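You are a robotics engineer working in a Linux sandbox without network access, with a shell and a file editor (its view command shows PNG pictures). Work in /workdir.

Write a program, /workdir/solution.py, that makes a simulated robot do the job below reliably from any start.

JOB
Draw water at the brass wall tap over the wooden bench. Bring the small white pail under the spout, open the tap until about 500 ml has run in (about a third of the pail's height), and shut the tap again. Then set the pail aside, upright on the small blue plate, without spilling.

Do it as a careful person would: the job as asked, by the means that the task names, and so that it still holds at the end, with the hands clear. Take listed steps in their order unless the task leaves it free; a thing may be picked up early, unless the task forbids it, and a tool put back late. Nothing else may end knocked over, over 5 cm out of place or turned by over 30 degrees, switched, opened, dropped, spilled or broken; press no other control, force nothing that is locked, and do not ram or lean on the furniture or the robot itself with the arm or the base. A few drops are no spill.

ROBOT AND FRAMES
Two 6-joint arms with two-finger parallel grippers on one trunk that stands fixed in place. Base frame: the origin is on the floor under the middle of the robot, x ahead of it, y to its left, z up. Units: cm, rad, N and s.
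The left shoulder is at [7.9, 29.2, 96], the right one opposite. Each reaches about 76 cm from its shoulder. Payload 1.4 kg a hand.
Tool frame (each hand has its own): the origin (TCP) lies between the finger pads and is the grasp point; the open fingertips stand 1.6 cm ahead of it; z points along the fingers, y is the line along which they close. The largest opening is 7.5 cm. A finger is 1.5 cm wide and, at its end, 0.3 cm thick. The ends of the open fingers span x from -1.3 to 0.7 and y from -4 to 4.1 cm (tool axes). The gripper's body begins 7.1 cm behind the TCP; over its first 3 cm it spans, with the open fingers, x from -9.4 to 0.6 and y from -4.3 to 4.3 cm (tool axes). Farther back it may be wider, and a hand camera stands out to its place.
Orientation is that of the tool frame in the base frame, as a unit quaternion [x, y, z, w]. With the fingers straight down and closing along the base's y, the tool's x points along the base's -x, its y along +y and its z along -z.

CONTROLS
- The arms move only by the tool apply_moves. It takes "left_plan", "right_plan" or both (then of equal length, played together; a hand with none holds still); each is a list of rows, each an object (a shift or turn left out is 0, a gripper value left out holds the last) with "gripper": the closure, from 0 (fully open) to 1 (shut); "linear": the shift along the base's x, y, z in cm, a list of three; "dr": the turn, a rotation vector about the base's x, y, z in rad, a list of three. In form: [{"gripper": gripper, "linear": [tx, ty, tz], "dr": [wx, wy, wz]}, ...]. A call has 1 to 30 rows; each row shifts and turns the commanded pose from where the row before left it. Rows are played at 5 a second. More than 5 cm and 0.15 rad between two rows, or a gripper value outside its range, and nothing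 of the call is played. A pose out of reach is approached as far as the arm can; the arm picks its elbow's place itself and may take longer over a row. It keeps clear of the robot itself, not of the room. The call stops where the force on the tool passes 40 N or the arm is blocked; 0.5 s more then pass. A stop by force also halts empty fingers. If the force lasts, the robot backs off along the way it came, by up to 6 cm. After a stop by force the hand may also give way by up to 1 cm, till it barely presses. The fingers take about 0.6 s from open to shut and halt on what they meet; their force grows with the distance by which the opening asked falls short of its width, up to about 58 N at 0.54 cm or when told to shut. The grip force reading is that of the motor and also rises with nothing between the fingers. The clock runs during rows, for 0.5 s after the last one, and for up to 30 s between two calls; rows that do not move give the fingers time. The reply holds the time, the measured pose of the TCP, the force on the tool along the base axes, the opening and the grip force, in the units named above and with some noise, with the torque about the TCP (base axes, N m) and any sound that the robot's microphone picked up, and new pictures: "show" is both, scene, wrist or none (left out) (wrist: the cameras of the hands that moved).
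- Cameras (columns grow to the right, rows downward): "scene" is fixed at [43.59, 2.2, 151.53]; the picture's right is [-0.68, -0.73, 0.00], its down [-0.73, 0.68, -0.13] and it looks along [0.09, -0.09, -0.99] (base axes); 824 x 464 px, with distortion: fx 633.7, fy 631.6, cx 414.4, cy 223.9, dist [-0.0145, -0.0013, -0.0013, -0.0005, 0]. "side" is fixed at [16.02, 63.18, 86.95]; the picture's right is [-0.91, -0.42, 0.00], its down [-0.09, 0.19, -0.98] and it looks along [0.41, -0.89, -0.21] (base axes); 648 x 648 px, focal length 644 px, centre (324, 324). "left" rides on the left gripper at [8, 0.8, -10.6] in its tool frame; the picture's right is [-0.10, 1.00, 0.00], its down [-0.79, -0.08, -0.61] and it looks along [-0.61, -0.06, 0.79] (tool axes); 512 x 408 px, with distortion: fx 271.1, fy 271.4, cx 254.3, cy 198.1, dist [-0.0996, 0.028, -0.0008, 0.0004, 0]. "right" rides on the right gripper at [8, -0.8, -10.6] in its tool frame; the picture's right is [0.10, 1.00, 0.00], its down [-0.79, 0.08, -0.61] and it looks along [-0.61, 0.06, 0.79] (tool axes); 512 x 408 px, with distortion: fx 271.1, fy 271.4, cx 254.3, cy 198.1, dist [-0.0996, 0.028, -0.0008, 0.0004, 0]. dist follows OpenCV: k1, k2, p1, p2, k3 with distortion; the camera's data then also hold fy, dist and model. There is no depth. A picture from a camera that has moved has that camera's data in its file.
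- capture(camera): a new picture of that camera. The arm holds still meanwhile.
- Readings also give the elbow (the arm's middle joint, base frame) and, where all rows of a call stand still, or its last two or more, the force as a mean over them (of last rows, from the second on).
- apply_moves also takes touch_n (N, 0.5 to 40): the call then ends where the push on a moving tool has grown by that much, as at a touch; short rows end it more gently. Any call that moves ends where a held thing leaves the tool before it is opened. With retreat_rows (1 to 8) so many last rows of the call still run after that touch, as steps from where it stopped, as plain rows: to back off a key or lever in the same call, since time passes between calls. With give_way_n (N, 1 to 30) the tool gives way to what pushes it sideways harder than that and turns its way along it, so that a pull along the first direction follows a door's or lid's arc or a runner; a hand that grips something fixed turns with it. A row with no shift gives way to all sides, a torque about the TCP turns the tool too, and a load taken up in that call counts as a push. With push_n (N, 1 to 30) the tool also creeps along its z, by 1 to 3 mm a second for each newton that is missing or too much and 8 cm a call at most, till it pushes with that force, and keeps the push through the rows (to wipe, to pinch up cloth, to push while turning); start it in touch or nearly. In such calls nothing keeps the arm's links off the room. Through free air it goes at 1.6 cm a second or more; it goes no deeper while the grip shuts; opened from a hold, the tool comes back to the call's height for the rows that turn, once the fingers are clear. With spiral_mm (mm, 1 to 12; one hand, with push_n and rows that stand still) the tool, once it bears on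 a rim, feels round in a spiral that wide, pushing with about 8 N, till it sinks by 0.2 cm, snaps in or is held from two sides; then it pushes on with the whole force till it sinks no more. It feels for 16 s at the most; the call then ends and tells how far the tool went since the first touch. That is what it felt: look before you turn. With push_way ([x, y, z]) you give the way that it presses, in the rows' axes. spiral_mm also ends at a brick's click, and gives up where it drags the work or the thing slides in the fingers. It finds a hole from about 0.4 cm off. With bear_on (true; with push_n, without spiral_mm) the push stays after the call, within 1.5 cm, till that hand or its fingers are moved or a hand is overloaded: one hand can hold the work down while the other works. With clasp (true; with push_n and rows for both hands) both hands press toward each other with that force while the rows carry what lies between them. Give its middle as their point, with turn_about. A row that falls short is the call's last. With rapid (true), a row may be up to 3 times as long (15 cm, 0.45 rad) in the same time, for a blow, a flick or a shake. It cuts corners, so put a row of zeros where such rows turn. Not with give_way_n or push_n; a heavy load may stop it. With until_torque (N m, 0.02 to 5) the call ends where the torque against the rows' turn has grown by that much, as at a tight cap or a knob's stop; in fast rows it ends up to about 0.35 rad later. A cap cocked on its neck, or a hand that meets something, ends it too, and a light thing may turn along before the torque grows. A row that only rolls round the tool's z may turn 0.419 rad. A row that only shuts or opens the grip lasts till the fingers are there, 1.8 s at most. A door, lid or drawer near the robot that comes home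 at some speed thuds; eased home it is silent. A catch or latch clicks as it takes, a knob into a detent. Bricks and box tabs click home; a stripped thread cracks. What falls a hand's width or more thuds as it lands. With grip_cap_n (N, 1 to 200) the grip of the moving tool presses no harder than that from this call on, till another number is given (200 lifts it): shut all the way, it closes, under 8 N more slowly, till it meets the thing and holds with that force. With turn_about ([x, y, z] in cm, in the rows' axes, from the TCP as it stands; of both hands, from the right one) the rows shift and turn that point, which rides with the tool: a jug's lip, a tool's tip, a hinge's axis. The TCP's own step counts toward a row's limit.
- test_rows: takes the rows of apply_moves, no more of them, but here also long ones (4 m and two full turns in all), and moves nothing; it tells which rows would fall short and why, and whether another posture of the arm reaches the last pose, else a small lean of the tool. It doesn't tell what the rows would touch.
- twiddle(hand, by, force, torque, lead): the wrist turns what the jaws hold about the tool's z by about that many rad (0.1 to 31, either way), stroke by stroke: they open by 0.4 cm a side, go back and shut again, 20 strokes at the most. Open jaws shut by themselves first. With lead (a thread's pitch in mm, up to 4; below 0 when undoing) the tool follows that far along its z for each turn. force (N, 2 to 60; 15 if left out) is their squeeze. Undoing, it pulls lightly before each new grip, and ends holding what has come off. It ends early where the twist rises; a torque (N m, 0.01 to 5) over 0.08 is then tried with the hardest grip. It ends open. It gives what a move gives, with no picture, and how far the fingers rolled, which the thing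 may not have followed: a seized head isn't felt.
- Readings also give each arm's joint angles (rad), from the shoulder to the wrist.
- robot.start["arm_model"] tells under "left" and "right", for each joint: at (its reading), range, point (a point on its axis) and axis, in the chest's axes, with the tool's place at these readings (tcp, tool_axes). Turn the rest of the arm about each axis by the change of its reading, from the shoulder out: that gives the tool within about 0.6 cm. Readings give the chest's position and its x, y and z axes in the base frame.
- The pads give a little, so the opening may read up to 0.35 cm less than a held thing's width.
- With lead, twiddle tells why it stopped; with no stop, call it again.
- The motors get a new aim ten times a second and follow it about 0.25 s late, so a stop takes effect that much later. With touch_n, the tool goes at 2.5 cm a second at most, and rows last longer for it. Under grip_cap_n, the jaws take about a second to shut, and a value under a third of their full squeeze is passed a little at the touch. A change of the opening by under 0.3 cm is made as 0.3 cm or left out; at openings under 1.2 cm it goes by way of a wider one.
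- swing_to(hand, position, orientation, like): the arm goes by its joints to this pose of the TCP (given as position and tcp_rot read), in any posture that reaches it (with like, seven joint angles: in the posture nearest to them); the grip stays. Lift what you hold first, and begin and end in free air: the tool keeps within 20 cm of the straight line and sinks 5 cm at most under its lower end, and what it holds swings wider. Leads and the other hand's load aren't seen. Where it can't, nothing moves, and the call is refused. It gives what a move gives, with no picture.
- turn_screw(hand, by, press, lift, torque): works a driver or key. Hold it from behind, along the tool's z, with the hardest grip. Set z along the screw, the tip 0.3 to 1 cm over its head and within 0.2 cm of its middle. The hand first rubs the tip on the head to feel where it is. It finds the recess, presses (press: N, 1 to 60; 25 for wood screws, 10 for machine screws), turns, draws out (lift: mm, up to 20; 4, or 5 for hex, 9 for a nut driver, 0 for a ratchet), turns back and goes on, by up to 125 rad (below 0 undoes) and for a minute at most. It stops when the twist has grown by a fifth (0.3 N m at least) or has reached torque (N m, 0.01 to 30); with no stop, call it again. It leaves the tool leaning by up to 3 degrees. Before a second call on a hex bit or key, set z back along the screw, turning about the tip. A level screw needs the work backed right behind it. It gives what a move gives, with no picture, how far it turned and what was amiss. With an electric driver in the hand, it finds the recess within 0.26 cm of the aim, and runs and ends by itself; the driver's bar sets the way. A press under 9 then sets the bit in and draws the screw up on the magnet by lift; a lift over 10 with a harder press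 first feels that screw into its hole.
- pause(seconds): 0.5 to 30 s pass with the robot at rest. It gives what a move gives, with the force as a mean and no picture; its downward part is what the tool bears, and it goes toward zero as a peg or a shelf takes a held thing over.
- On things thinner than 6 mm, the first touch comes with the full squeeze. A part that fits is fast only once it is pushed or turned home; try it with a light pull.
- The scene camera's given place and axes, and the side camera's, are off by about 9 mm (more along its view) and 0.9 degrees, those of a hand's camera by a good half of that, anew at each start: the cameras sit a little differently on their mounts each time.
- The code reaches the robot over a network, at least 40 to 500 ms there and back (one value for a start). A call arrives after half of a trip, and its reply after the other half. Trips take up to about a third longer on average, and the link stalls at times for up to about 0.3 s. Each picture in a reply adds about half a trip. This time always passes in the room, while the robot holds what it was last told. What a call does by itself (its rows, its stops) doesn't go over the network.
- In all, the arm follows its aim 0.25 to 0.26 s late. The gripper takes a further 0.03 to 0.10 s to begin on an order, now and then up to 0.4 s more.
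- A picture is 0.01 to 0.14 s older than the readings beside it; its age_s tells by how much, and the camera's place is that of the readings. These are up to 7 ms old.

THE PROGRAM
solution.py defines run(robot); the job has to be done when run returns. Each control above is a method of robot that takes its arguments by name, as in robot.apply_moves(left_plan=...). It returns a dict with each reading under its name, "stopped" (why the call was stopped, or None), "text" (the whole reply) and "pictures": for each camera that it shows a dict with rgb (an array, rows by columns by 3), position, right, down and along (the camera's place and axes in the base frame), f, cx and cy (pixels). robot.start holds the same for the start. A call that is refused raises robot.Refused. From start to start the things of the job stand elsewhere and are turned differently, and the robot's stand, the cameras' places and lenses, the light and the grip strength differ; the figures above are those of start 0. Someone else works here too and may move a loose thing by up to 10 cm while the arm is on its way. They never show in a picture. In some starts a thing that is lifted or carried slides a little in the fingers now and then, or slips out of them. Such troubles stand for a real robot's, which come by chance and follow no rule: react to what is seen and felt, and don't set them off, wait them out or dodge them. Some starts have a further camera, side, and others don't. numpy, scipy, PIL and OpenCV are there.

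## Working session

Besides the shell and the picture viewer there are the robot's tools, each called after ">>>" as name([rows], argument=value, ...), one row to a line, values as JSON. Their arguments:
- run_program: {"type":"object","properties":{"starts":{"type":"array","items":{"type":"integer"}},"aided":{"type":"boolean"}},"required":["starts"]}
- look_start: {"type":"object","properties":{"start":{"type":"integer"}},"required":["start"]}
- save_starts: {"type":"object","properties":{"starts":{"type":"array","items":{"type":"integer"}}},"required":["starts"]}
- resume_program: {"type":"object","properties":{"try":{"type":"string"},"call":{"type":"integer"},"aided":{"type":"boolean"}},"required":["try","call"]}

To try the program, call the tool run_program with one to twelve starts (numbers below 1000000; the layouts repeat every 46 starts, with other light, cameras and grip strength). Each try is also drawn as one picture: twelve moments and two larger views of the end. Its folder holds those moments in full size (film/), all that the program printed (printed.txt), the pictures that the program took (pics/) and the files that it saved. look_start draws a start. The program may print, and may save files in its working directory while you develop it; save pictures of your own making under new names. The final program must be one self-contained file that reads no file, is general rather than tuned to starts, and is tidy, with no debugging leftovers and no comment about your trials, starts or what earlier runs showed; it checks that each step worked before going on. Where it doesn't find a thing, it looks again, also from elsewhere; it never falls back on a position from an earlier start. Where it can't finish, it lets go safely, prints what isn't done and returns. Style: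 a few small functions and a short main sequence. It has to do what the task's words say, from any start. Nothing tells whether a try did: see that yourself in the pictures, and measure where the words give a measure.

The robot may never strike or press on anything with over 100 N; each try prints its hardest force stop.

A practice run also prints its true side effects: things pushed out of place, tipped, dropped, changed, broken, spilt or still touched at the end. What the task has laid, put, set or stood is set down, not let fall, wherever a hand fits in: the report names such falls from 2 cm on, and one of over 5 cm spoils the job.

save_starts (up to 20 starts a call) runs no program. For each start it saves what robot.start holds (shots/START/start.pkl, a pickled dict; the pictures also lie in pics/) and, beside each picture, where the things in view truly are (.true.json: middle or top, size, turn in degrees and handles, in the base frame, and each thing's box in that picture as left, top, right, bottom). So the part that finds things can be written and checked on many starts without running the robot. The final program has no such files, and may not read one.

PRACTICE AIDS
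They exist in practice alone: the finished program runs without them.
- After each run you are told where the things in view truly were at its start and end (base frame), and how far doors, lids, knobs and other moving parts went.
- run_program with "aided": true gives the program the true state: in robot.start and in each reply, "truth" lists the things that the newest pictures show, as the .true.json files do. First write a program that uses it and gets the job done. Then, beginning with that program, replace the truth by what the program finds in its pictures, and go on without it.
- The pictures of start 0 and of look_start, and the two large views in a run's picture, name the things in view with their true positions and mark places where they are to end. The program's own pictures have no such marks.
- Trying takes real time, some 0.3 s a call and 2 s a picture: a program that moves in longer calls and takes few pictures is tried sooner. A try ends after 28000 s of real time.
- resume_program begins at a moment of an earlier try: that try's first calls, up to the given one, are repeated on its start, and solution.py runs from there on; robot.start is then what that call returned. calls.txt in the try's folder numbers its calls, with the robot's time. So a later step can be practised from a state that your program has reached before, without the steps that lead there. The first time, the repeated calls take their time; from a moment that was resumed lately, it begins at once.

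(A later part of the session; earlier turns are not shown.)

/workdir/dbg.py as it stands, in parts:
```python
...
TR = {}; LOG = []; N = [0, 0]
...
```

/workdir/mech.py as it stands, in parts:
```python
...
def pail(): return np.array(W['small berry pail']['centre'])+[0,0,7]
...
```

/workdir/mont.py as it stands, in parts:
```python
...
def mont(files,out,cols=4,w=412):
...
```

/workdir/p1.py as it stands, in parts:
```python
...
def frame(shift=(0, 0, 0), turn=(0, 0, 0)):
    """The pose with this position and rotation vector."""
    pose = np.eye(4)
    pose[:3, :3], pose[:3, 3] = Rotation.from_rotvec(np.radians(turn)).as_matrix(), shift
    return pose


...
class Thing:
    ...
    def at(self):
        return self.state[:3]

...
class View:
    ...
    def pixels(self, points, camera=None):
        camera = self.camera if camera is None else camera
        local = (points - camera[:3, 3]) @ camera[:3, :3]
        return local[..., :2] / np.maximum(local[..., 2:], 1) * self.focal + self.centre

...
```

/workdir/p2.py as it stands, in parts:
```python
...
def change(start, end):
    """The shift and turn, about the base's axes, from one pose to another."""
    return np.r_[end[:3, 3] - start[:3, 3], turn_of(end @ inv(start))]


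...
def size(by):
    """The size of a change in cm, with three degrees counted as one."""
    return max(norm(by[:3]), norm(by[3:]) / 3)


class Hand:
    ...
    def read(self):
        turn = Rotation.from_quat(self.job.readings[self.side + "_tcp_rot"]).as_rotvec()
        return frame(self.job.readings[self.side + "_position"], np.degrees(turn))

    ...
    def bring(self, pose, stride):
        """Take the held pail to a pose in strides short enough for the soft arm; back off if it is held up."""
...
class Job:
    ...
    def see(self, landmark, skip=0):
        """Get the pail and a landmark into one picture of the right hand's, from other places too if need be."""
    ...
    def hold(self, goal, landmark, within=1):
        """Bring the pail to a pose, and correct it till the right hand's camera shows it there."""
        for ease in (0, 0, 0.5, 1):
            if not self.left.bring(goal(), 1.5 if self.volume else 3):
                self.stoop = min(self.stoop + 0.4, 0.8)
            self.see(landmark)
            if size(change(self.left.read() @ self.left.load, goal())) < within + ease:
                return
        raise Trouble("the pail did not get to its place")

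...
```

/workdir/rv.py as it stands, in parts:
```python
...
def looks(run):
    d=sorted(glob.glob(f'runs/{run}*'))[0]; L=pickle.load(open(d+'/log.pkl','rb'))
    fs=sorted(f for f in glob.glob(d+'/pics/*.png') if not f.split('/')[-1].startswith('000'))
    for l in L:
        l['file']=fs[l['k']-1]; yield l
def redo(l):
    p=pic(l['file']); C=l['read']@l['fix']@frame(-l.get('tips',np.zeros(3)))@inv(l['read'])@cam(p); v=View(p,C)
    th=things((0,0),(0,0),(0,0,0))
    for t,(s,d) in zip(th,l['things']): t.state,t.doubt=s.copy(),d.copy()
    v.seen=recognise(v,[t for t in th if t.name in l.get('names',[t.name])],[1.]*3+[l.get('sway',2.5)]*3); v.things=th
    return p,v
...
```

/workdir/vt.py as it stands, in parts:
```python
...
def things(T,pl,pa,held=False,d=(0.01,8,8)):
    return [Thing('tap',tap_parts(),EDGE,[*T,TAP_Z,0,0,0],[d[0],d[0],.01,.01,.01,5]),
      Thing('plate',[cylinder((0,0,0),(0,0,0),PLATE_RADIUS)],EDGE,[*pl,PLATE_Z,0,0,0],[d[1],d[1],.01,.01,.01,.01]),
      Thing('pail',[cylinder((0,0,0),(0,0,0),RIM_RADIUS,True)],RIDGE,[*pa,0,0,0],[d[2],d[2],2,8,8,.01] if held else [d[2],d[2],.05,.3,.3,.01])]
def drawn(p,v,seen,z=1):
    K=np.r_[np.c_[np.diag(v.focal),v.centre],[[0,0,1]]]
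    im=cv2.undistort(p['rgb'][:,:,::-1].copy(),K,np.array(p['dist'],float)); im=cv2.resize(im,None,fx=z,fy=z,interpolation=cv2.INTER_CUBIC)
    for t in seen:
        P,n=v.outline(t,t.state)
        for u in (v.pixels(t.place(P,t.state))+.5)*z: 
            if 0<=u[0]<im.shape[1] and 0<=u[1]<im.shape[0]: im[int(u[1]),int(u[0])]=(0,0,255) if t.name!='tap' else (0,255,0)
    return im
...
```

```bash
cd /workdir && grep -h -B2 "LEVEL head -[2-9]" runs/04[56]_*/log.txt | grep -v "^--" | cut -c1-150;  for r in 046_start37 046_start42; do grep -A1 "^LOOK\|TROUBLE" runs/$r/log.txt | grep -v "^--" | sed -E 's/ +/ /g; s/\[ /[/g; s/ \]/]/g' | cut -c1-200 | head -14; done; n=$(grep -n TROUBLE runs/046_start25/log.txt | head -1 | cut -d: -f1); sed -n "$((n-45)),$((n+16))p" runs/046_start25/log.txt | sed -E 's/ +/ /g; s/\[ /[/g; s/ \]/]/g' | cut -c1-200
```

```text
LOOK 128 right t223.0 check_shut<fill<work {'tap': 0.93, 'plate': 0.57, 'pail': 0.69} fix [-0.03 -0.07  0.94] [-1.85 -3.13  2.98] tips None
        head -3.5 (true -0.0) anchor [-0.52  0.55] plate [43.21  9.36] true [43.1, 9.1, 46.2] pail [52.06  1.04 55.99] lean 9.5 true [51.9, 0.7, 55.8]
LEVEL head -3.5
LOOK 104 right t170.8 check_shut<fill<work {'tap': 0.92, 'plate': 0.31, 'pail': 0.71} fix [ 0.35 -1.04  1.31] [-0.86 -2.29  1.31] tips None
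        head -4.2 (true -0.0) anchor [-1.19  2.17] plate [53.72  6.97] true [53.5, 6.7, 46.2] pail [62.11  1.22 55.18] lean 11.8 true [62.0, 1.1, 55.1
LEVEL head -4.2
LOOK 104 right t188.4 check_shut<fill<work {'tap': 0.88, 'plate': 0.47, 'pail': 0.68} fix [ 0.46 -1.28  0.99] [-3.76 -0.82 -2.24] tips None
        head -2.8 (true -0.0) anchor [-1.47  1.72] plate [43.1   9.82] true [43.0, 9.3, 46.2] pail [56.92  1.36 53.76] lean 11.6 true [56.9, 1.3, 53.5
LEVEL head -2.8
LOOK 125 right t225.3 check_shut<fill<work {'tap': 0.86, 'plate': 0.5, 'pail': 0.67} fix [ 0.39 -1.33  1.02] [-3.78 -0.87 -2.2 ] tips None
        head -4.1 (true -0.0) anchor [-1.47  1.72] plate [43.13  9.8 ] true [43.0, 9.3, 46.2] pail [56.46  1.79 52.98] lean 10.2 true [56.3, 1.7, 52.8
LEVEL head -4.1
LOOK 107 right t187.5 check_shut<fill<work {'tap': 0.84, 'plate': 0.6, 'pail': 0.71} fix [-0.07 -1.5   0.65] [-2.79  1.31 -2.12] tips None
        head -5.4 (true -0.0) anchor [-0.65  1.38] plate [53.37 17.85] true [53.2, 17.7, 46.2] pail [57.01  5.98 55.77] lean 10.9 true [57.0, 6.1, 55.
LEVEL head -5.4
LOOK 3 right t6.0 survey<work {'tap': 0.95, 'plate': 0.99, 'pail': 0.85} fix [0.13 -0.2 0.19] [-1.25 -0.78 -0.27] tips None
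 head 0.0 (true 0.0) anchor [-0.24 1.09] plate [46.83 7.11] true [46.5, 7.1, 46.2] pail [49.85 -19.59 52.27] lean 0.8 true [49.7, -19.8, 52.0] 0
LOOK 7 right t14.8 approach<take<fetch<work {'tap': 0.29, 'plate': 0.51, 'pail': 0.98} fix [0.03 -0.31 0.64] [-1.57 -0.01 -0.79] tips [0.03 -0.26 -0.62]
 plate [46.89 6.77] true [46.5, 7.1, 46.2] pail [49.84 -19.15 51.89] lean 0.9 true [49.7, -19.8, 52.0] 0
LOOK 9 right t18.1 approach<take<fetch<work {'tap': 0.26, 'plate': 0.0, 'pail': 0.44} fix [0.03 -0.32 0.64] [-1.57 -0.01 -0.8] tips [0.03 -0.24 -0.56]
 
TROUBLE 18.1 the pail is not where it was
 10 r grip 4.5 -> 4.5 0.1
LOOK 15 right t28.3 survey<work {'tap': 0.95, 'plate': 1.0, 'pail': 0.98} fix [-0.01 -0.32 0.91] [-1.42 -0.62 -0.5] tips None
 head 0.0 (true 0.0) anchor [-0.24 1.09] plate [46.8 7.13] true [46.5, 7.1, 46.2] pail [43.26 -14.69 52.09] lean 1.1 true [42.9, -15.1, 52.0] 0
LOOK 19 right t37.3 approach<take<fetch<work {'tap': 0.91, 'plate': 0.58, 'pail': 0.9} fix [-0.33 -0.57 0.85] [-1.67 -1.37 -0.8] tips None
 head -0.0 (true 0.0) anchor [-0.24 1.09] plate [47.01 6.84] true [46.5, 7.1, 46.2] pail [42.92 -14.58 52.11] lean 0.9 true [42.9, -15.1, 52.0] 0
LOOK 21 right t40.7 approach<take<fetch<work {'tap': 0.52, 'plate': 0.17, 'pail': 0.85} fix [-0.21 -1.12 0.69] [-1.46 -1.77 -0.62] tips [-0. -0.23 -0.59]
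 head -0.0 (true 0.0) anchor [-0.24 1.09] pail [42.98 -14.79 52.02] lean 0.7 true [42.9, -15.1, 52.0] 0
LOOK 3 right t5.2 survey<work {'tap': 0.92, 'plate': 0.87, 'pail': 0.96} fix [-0.04 -0.66 0.46] [-2.96 0.9 -1.27] tips None
 head 0.0 (true 0.0) anchor [-0.65 1.38] plate [53.43 17.25] true [53.2, 17.7, 46.2] pail [42.58 -16.79 52.16] lean 1.5 true [42.6, -17.0, 52.0] 0
LOOK 7 right t13.6 approach<take<fetch<work {'tap': 0.22, 'plate': 1.0, 'pail': 0.83} fix [-0.12 -0.71 0.55] [-2.19 2.19 -1.63] tips [0.26 -0.32 -0.31]
 plate [53.2 16.88] true [53.2, 17.7, 46.2] pail [42.11 -16.21 52.17] lean 0.9 true [42.6, -17.0, 52.0] 0
LOOK 9 right t16.8 approach<take<fetch<work {'tap': 0.2, 'plate': 1.0, 'pail': 0.4} fix [-0.12 -0.83 1.71] [-3.2 2.36 -1.78] tips None
 plate [53.14 17.51] true [53.2, 17.7, 46.2] 
TROUBLE 16.8 the pail is not where it was
 10 r grip 4.5 -> 4.5 0.1
LOOK 15 right t26.4 survey<work {'tap': 0.93, 'plate': 0.94, 'pail': 1.0} fix [0.15 -0.86 0.75] [-2.76 1.58 -1.98] tips None
 head 0.0 (true 0.0) anchor [-0.65 1.38] plate [53.6 17.55] true [53.2, 17.7, 46.2] pail [42.19 -25.29 52.41] lean 1.4 true [42.5, -25.8, 52.0] 0
LOOK 19 right t34.4 approach<take<fetch<work {'tap': 0.26, 'plate': 1.0, 'pail': 0.82} fix [-0.05 -0.93 0.62] [-1.49 2.41 -2.34] tips [0.26 -0.32 -0.31]
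 plate [53.89 15.8] true [53.2, 17.7, 46.2] pail [42.08 -25.62 52.23] lean 0.7 true [42.5, -25.8, 52.0] 0
LOOK 21 right t37.5 approach<take<fetch<work {'tap': 0.23, 'plate': 0.98, 'pail': 0.82} fix [-0.09 -0.79 0.38] [-1.15 2.48 -1.72] tips [0.2 -0.3 -0.26]
 plate [52.92 16.04] true [53.2, 17.7, 46.2] pail [41.99 -25.35 52.09] lean 0.7 true [42.5, -25.8, 52.0] 0
 36 l t64.4 carry<fill to [53.62 5.81 60.46] err [-0.1 -0.13 -0.05] [-0.3 0. -0.1] F [0.7, -1.2, -5.3] w 1.01 el 1.707 ht -21/59 lag [1.1 -0.3 1.6 -1.2 -1.7 0.5] 
 37 l t65.8 carry<fill to [54.65 7.18 61.04] err [-0.04 0.09 -0.03] [0.2 -0.2 0.1] F [0.0, -0.9, -3.7] w 1.01 el 1.709 ht -17/59 lag [1.1 -0.4 1.6 -1.3 -1.6 0.4] 
 38 l t67.2 carry<fill to [55.76 8.65 61.68] err [-0.03 0.01 -0.09] [0.3 0.3 -0.1] F [-1.6, 0.6, -1.4] w 1.01 el 1.696 ht -14/59 lag [1.2 -0.4 1.7 -1.5 -2. 0.4] 
 39 l t68.7 carry<fill to [56.63 9.7 61.76] err [0.01 0.03 0.07] [0. -0. -0.1] F [0.2, -0.4, -5.0] w 1.01 el 1.651 ht -10/56 lag [1.2 -0.4 1.6 -1.4 -2. 0.5] 
 40 l t70.3 carry<fill to [57.52 10.71 61.96] err [-0.26 -0.14 -0.04] [-0.1 -0.2 -0.2] F [-2.3, 0.0, -3.0] w 1.01 el 1.599 ht -5/53 lag [1.4 -0.3 1.7 -1.1 -2. 0.7] 
 41 l t71.8 hold<carry to [58.28 11.29 61.99] err [0.65 -0.13 0.76] [-0.6 -0.6 0.2] F [-2.0, 1.3, 1.0] w 1.01 el 1.485 ht 0/51 lag [0.8 -0.2 0.9 -0.4 -1.4 0.5] 
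 42 l t73.0 hold<carry to [58.28 11.29 61.99] err [0.66 -0.13 0.75] [-0.4 -0.9 0.3] F [-0.1, 0.2, -0.3] w 1.01 el 1.484 ht 0/51 lag [0.1 -0. 0.2 -0.1 -0.5 0.2] 
 43 l t74.2 hold<carry to [58.28 11.29 61.99] err [0.3 -0.02 0.35] [-0.2 -0.4 0.1] F [-0.4, 0.1, 1.1] w 1.01 el 1.491 ht 1/50 lag [-0.2 -0. -0.2 0.1 -0.1 0.1] 
 44 l t75.7 hold<carry to [59.31 11.96 62.1] err [-0.45 0.17 -0.26] [0.2 0.2 -0.1] F [-3.6, 3.0, 3.0] w 1.01 el 1.386 ht 7/47 lag [0.3 -0.2 0.1 -0.1 -0.4 0.2] 
 45 r t78.7 watch<hold<carry to [50.29 -7.26 87.16] err [-0.04 -0.32 0.3] [0. -0.7 -0.6] F [-7.8, -3.9, -1.3] w 7.48 el 1.234 ht 36/22 lag [0.1 0.2 -0.3 -0.1 0.6 0.6] 
LOOK 46 right t79.5 hold<carry<fill<work {'tap': 0.89, 'plate': 0.45, 'pail': 0.66} fix [0.87 -1.45 0.62] [1.87 1.73 -4.21] tips None
 head -0.0 (true 0.0) anchor [-1.3 1.54] plate [56.99 19.21] true [56.6, 19.4, 46.2] pail [57.21 8.44 55.71] lean 14.3 true [56.5, 7.9, 56.4] 17
 47 l t81.4 hold<carry to [56.98 11.39 62.68] err [-0.56 0.29 -1.44] [0.7 1.6 -0.3] F [3.8, -0.7, -5.3] w 1.01 el 1.433 ht 9/44 lag [0.8 -0.5 1.5 -0.8 -1.9 0.5] 
 48 l t82.7 hold<carry to [56.98 11.39 62.68] err [-0.12 0.06 0.08] [0.3 0.1 0.3] F [4.4, -1.4, -5.4] w 1.01 el 1.456 ht 9/45 lag [0.9 -0.5 1.4 -1.1 -2. 0.1] 
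LOOK 49 right t83.5 hold<carry<fill<work {'tap': 0.87, 'plate': 0.37, 'pail': 0.72} fix [1. -1.38 0.52] [1.87 1.75 -4.22] tips None
 head -0.0 (true 0.0) anchor [-1.3 1.54] plate [57.08 19.15] true [56.6, 19.4, 46.2] pail [55.05 8.04 56.39] lean 17.1 true [54.3, 7.3, 57.2] 19
 50 l t85.7 hold<carry to [58.38 9.84 62.45] err [0.27 0.11 1.1] [-0.2 -0.4 -0.1] F [-7.1, 4.3, 2.4] w 1.01 el 1.21 ht 14/44 lag [0.7 -0.7 0.4 -0.8 -1.7 0.2] 
 51 l t86.8 hold<carry to [58.38 9.84 62.45] err [0.31 -0.3 0.37] [-0.5 -0.9 0.1] F [-9.0, 6.5, 6.5] w 1.01 el 1.192 ht 14/44 lag [0.3 -0.4 -0. -0.3 -0.8 0.1] 
LOOK 52 right t87.6 hold<carry<fill<work {'tap': 0.86, 'plate': 0.52, 'pail': 0.56} fix [0.77 -1.46 0.67] [1.89 1.71 -4.22] tips None
 head -0.0 (true 0.0) anchor [-1.3 1.54] plate [56.93 19.14] true [56.6, 19.4, 46.2] pail [56.67 6.44 57.35] lean 22.7 true [56.4, 5.6, 57.2] 22
 53 l t89.5 hold<carry to [58.59 10.15 61.06] err [0.05 -0.43 0.23] [0.2 -0.1 -0.2] F [-0.7, 0.1, 0.9] w 0.99 el 1.183 ht 12/43 lag [0.2 0.1 -0.2 -0.5 -0.5 0.4] 
LOOK 54 right t90.3 hold<carry<fill<work {'tap': 0.85, 'plate': 0.52, 'pail': 0.58} fix [0.77 -1.47 0.71] [1.9 1.71 -4.22] tips None
 head -0.0 (true 0.0) anchor [-1.3 1.54] plate [56.94 19.19] true [56.6, 19.4, 46.2] pail [56.56 5.9 55.32] lean 19.5 true [56.1, 5.3, 56.0] 21
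 55 l t92.5 hold<carry to [60.11 9.09 60.82] err [-0.32 0.27 -0.4] [0.1 0.5 0.3] F [-7.5, 3.1, 4.1] w 0.99 el 1.166 ht 8/46 lag [0.5 -0.2 0.1 -0.8 -0.9 0.] 
LOOK 56 right t93.3 hold<carry<fill<work {'tap': 0.86, 'plate': 0.47, 'pail': 0.64} fix [0.75 -1.47 0.7] [1.88 1.72 -4.22] tips None
 head 0.0 (true 0.0) anchor [-1.3 1.54] plate [56.9 19.37] true [56.6, 19.4, 46.2] pail [57.99 5.47 54.66] lean 16.2 true [57.5, 4.8, 55.0] 17
 57 l t95.9 hold<carry to [60.99 8.68 60.01] err [0.41 -0.34 0.28] [-0.2 -0.5 0.3] F [1.7, -1.0, 0.8] w 0.99 el 1.206 ht -0/52 lag [0.1 0.2 -0.1 -0.6 -0.4 -0.2] 
 58 l t97.9 hold<carry to [62.24 7.91 57.62] err [-0.4 0.34 -0.49] [0.3 0.9 -0.1] F [-4.0, 1.2, 5.0] w 0.75 el 1.166 ht -8/56 lag [0.5 -0.2 0.3 -0.9 -1.3 -0.2] 
 59 l t99.0 hold<carry to [62.24 7.91 57.62] err [0.01 0.05 -0.16] [-0.1 0. -0.1] F [-4.6, 1.8, 4.0] w 0.75 el 1.152 ht -8/57 lag [0.5 -0.2 0.5 -0.8 -1.3 -0.] 
 60 r t100.2 watch<hold<carry to [52.57 -8.81 84.7] err [-0.3 0.08 -0.05] [-0.4 0.7 0.6] F [-4.9, -2.1, 0.7] w 7.48 el 1.155 ht 36/20 lag [0.4 0. -0.2 0.3 -0.1 -0.] 
LOOK 61 right t100.9 hold<carry<fill<work {'tap': 0.84, 'plate': 0.66, 'pail': 0.71} fix [0.43 -1.37 0.89] [1.83 1.63 -4.25] tips None
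 head 0.0 (true 0.0) anchor [-1.3 1.54] plate [56.86 19.19] true [56.6, 19.4, 46.2] pail [61.42 2.84 52.6] lean 4.8 true [61.1, 2.5, 52.7] 4
 62 l t103.1 hold<carry to [61.93 7.9 58.22] err [-0.67 0.36 -1.14] [-0.2 0.5 -0.1] F [1.1, 0.3, -3.2] w 0.75 el 1.152 ht -7/52 lag [1.2 -0.6 1.6 -0.6 -1.8 0.1] 
 63 l t104.3 hold<carry to [61.93 7.9 58.22] err [-0.19 0.15 -0.47] [0.2 0.7 0.] F [-1.1, 0.2, -2.8] w 0.75 el 1.131 ht -6/52 lag [1.4 -0.8 2.1 -0.9 -2.5 0.1] 
LOOK 64 right t105.0 hold<carry<fill<work {'tap': 0.86, 'plate': 0.61, 'pail': 0.67} fix [0.52 -1.35 0.82] [1.87 1.65 -4.26] tips None
 head 0.0 (true 0.0) anchor [-1.3 1.54] plate [56.93 19.17] true [56.6, 19.4, 46.2] pail [60.69 3.21 52.7] lean 0.6 true [60.2, 3.0, 52.8] 2
 65 l t107.4 hold<carry to [61.29 8. 60.18] err [0.1 0.07 -0.11] [0.5 -0.2 -0.6] F [-2.2, 1.3, -2.1] w 0.75 el 1.098 ht 0/47 lag [1.3 -0.8 2.2 -1.3 -2.3 0.5] 
 66 l t109.2 hold<carry to [60.88 7.89 60.7] err [0.99 -0.53 1.93] [-0.7 -1.5 0.4] F [-4.7, 2.8, 1.6] w 0.75 el 0.935 ht 8/44 lag [0.3 -0.3 0.3 -0.4 -0.9 -0.] 
 67 l t110.6 hold<carry to [60.88 7.89 60.7] err [0.3 -0.16 0.47] [-0.3 -0.7 0.3] F [0.8, 0.1, 1.0] w 0.75 el 0.948 ht 8/43 lag [-0. -0.1 -0.2 -0.1 -0.2 -0.3] 
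LOOK 68 right t111.3 hold<carry<fill<work {'tap': 0.83, 'plate': 0.62, 'pail': 0.62} fix [0.48 -1.38 0.86] [1.88 1.65 -4.25] tips None
 head 0.0 (true 0.0) anchor [-1.3 1.54] plate [56.85 19.22] true [56.6, 19.4, 46.2] pail [60.54 4.22 55.45] lean 13.2 true [59.7, 3.3, 55.8] 14
 69 l t113.7 hold<carry to [61.3 7.71 59.57] err [-0.34 -0.01 -0.42] [0.2 0.5 -0.1] F [1.3, -0.3, -1.5] w 0.75 el 1.072 ht -1/46 lag [0.3 -0.1 0.2 -0.3 -0.7 -0.2] 
 70 l t115.5 hold<carry to [61.45 7.6 57.55] err [0.2 -0.07 0.34] [0.1 0.1 0.3] F [-1.3, 0.2, 1.1] w 0.75 el 1.107 ht -9/50 lag [0.1 -0.1 -0.1 -0.5 -0.8 -0.5] 
LOOK 71 right t116.2 hold<carry<fill<work {'tap': 0.85, 'plate': 0.62, 'pail': 0.72} fix [0.47 -1.39 0.83] [1.88 1.61 -4.24] tips None
 head 0.0 (true 0.0) anchor [-1.3 1.53] plate [56.88 19.16] true [56.6, 19.4, 46.2] pail [60.36 2.49 53.28] lean 2.6 true [59.9, 2.1, 53.4] 4
TROUBLE 116.2 the pail did not get to its place
 72 l t118.4 hold<carry to [62.73 7.19 57.99] err [-0.11 0. -0.25] [-0.4 0.2 -0.6] F [-0.5, 0.2, 1.2] w 0.75 el 1.035 ht -9/51 lag [0.2 -0.1 0.1 -0.1 -0.9 0.1] 
LOOK 73 right t119.1 hold<carry<fill<work {'tap': 0.88, 'plate': 0.78, 'pail': 0.62} fix [0.45 -1.4 0.85] [1.88 1.63 -4.25] tips None
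 head 0.0 (true 0.0) anchor [-1.3 1.53] plate [56.82 19.16] true [56.6, 19.4, 46.2] pail [61.49 2.49 52.7] lean 1.0 true [61.0, 2.1, 53.0] 2
 74 l t121.5 hold<fill to [63.34 6.83 58.28] err [0.04 -0.15 0.13] [0.6 -0.1 0.3] F [-0.4, -0.3, 1.5] w 0.75 el 1.089 ht -13/58 lag [0.2 0. 0. -0.8 -0.8 -0.4] 
 75 l t123.5 hold<fill to [64.05 6.36 58.88] err [-0.03 0.09 -0.12] [-0.3 0.3 -0.1] F [-0.7, 0.0, 1.0] w 0.75 el 1.108 ht -18/64 lag [0.2 -0.1 0.1 -0.5 -1.1 -0.2] 
LOOK 76 right t124.3 hold<fill<work {'tap': 0.89, 'plate': 0.86, 'pail': 0.67} fix [0.4 -1.46 0.89] [1.89 1.61 -4.24] tips None
 head 0.0 (true 0.0) anchor [-1.3 1.53] plate [56.75 19.15] true [56.6, 19.4, 46.2] pail [62.18 -0.04 55.6] lean 15.1 true [62.4, 0.8, 54.4] 12
 77 r grip 4.5 -> 4.49 0.0
 78 r t129.5 grasp_tap<work_tap<fil to [60.45 -0.14 75.1] err [0.44 -0.2 0.01] [-0. 0. 0.4] F [-4.4, -3.7, 3.1] w 4.49 el 1.447 ht -0/72 lag [-0.2 0.3 -0.2 0.2 -0.2 -0.2] 
LOOK 79 right t130.2 grasp_tap<work_tap<fill<work {'tap': 0.81} fix [1.6 -1.95 0.04] [2.4 -0.34 -0.46] tips [-0.21 -0.17 -0.65]
 head 0.0 (true 0.0) anchor [-1.3 1.53] 
 80 r t131.6 grasp_tap<work_tap<fil to [61.81 0.43 74.76] err [-0. 0.13 0.44] [0.2 -0.9 -0.1] F [-3.9, -3.5, 3.4] w 4.49 el 1.375 ht -0/73 lag [-0.2 0.1 -0.7 0.1 0.8 0.] 
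LOOK 81 right t132.3 grasp_tap<work_tap<fill<work {'tap': 0.64} fix [1.81 -2. 0.08] [2.22 -0.34 -0.44] tips [-0.23 -0.15 -0.66]
 head 0.0 (true 0.0) anchor [-1.3 1.53] 
 82 r t134.0 grasp_tap<work_tap<fil to [65.18 0.46 74.35] err [-0.21 0.14 -0.06] [0.5 0.1 -0.] F [-6.1, -3.3, 3.0] w 4.49 el 1.155 ht -0/72 lag [0. -0. -0.7 -0.4 0.7 0.1] 
 83 r grip 0 -> 1.01 59.8
```

```bash
cd /workdir && python - <<'E'
from rv import *
ims=[]
for run,n in (('046_start42',107),('046_start27',125),('045_start22',104),('045_start20',128),('045_start41',None),('045_start9',None)):
    for l in looks(run):
        if l['n']==n or n is None and 'check_shut' in l['who']:
            p,v=redo(l); im=drawn(p,v,v.seen[:1],4); u=(v.pixels(v.things[0].at)*4).astype(int)
            print(run,l['n'],v.things[0].state[5]); ims.append(im[max(u[1]-204,0):u[1]+204,max(u[0]-256,0):u[0]+256]); break
mont(ims,'v/a.png',3,512)
E
```

```text
046_start42 107 -2.739237079017436
046_start27 125 -3.945594335499074
045_start22 104 -4.1597219940770325
045_start20 128 -3.4511098778955747
045_start41 114 1.4271918623710322
045_start9 111 1.9718510950020052
```

View /workdir/v/a.png

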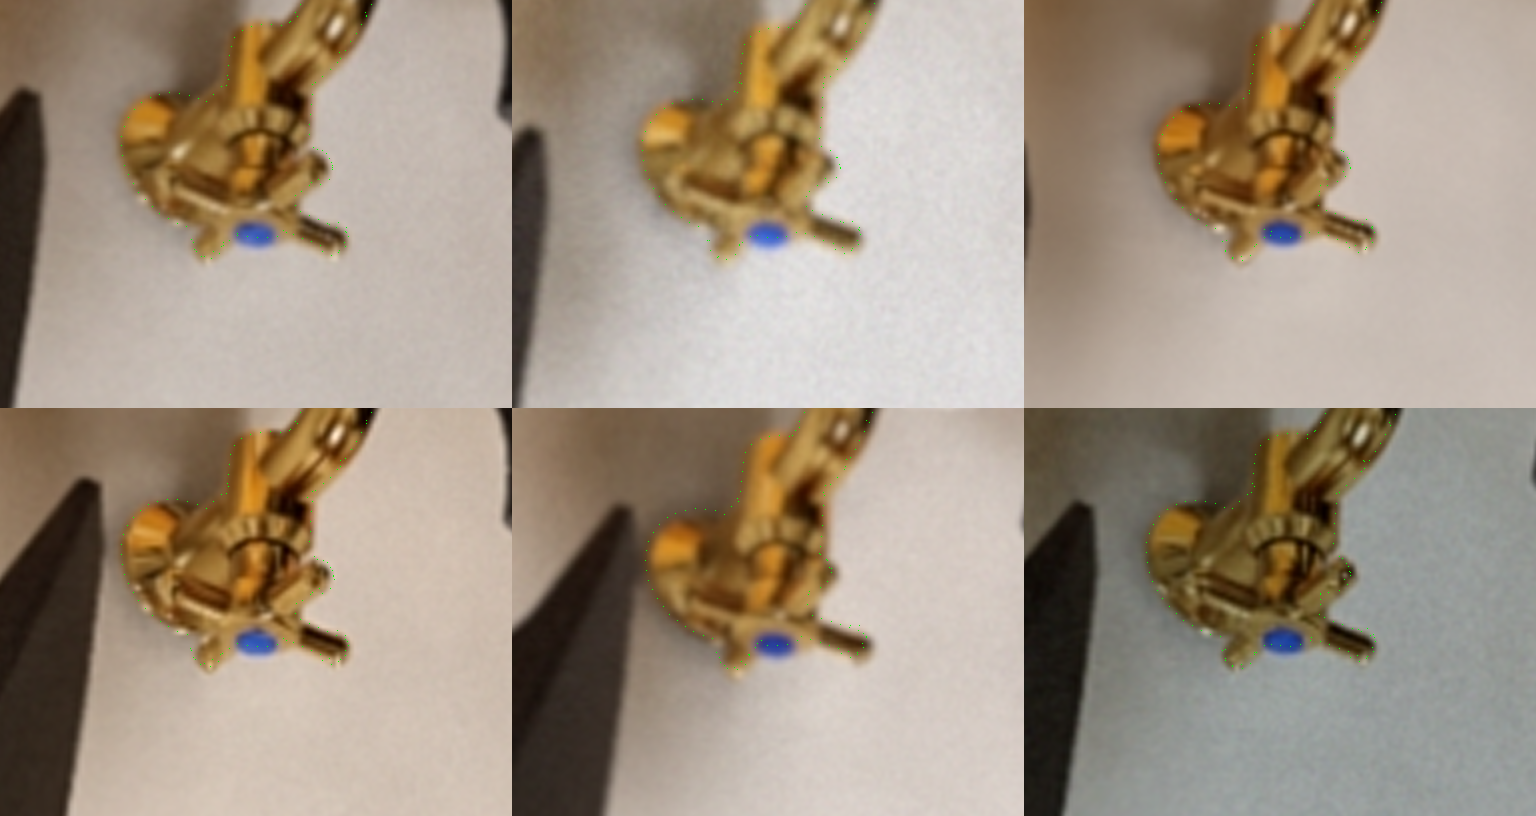

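```bash
cd /workdir && python - <<'E'
s=open('p2.py').read()
def rep(a,b):
    global s
    assert s.count(a)==1,a
    s=s.replace(a,b)
rep('''            if not self.left.bring(goal(), 1.5 if self.volume else 3):
                self.stoop = min(self.stoop + 0.4, 0.8)
            self.see(landmark)
            if size(change(self.left.read() @ self.left.load, goal())) < within + ease:
''','''            pose, place = goal(), landmark.at.copy()
            if not self.left.bring(pose, 1.5 if self.volume else 3):
                self.stoop = min(self.stoop + 0.4, 0.8)
            self.see(landmark)
            if size(change(self.left.read() @ self.left.load, frame(landmark.at - place) @ pose)) < within + ease:
''')
open('p2.py','w').write(s)
E
cat > fault.py <<'E'


# ---- fault injection (practice only)
FAULTS = {(47.4, 11.8): ('carry<fill', 0, 4), (48.6, 19.8): ('carry<serve', 0, 3), (45.5, 16.4): ('pause', 0, 4), (43.2, 23.7): ('hold<fill', 0, 6),
          (45.9, 7.6): ('hold<carry<fill', 15, 1), (42.2, 3.6): ('hold<carry<serve', 12, 1), (46.0, 6.0): ('hold<serve', 0, 1), (46.3, 11.4): ('carry<serve', 0, 2),
          (53.7, 9.9): ('pause', 0, 12), (50.6, 23.8): ('hold<carry<serve', 0, 2), (41.8, 12.5): ('carry<fetch', 0, 5), (46.4, 22.2): ('hold<carry<fill', 10, 1)}
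_note1 = Job.note
def _note2(self, reply):
    out = _note1(self, reply)
    if not hasattr(self, 'fault'):
        key = tuple(TR['side plate']['centre'][:2]) if 'side plate' in TR else None
        if key is None: return out
        self.fault = list(FAULTS.get(key, ('never', 0, 1)))
    names = [f.name for f in traceback.extract_stack()[::-1]]
    who = '<'.join(n for n in names if n in ('hold', 'carry', 'fill', 'serve', 'fetch'))
    if names[1] == 'work_tap': who = 'pause'
    elif 'follow' not in names or 'bring' not in names: who = ''
    hand = self.left if self.left.load is not None else self.right
    if who == self.fault[0] and norm(self.pail.state[3:5]) >= self.fault[1]:
        self.fault[2] -= 1
        if self.fault[2] == 0:
            r = self.robot.apply_moves(**{hand.side + '_plan': [{'gripper': 0.6}, {'linear': [0, 0, 1]}, {'linear': [0, 0, 1]}, {}, {'gripper': 1}, {}, {}, {'linear': [0, 0, -1]}, {'linear': [0, 0, -1]}]})
            print('LEVEL FAULT', N[0], who, 'lean %.0f' % norm(self.pail.state[3:5]), 'volume %.0f' % self.volume, 'width', hand.width, '->', r[hand.side + '_grip_width'])
            _note1(self, r)
    return out
Job.note = _note2
E
cat p1.py p2.py dbg.py fault.py > solution.py; python -c "import solution"
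```

```text
(no output)
```

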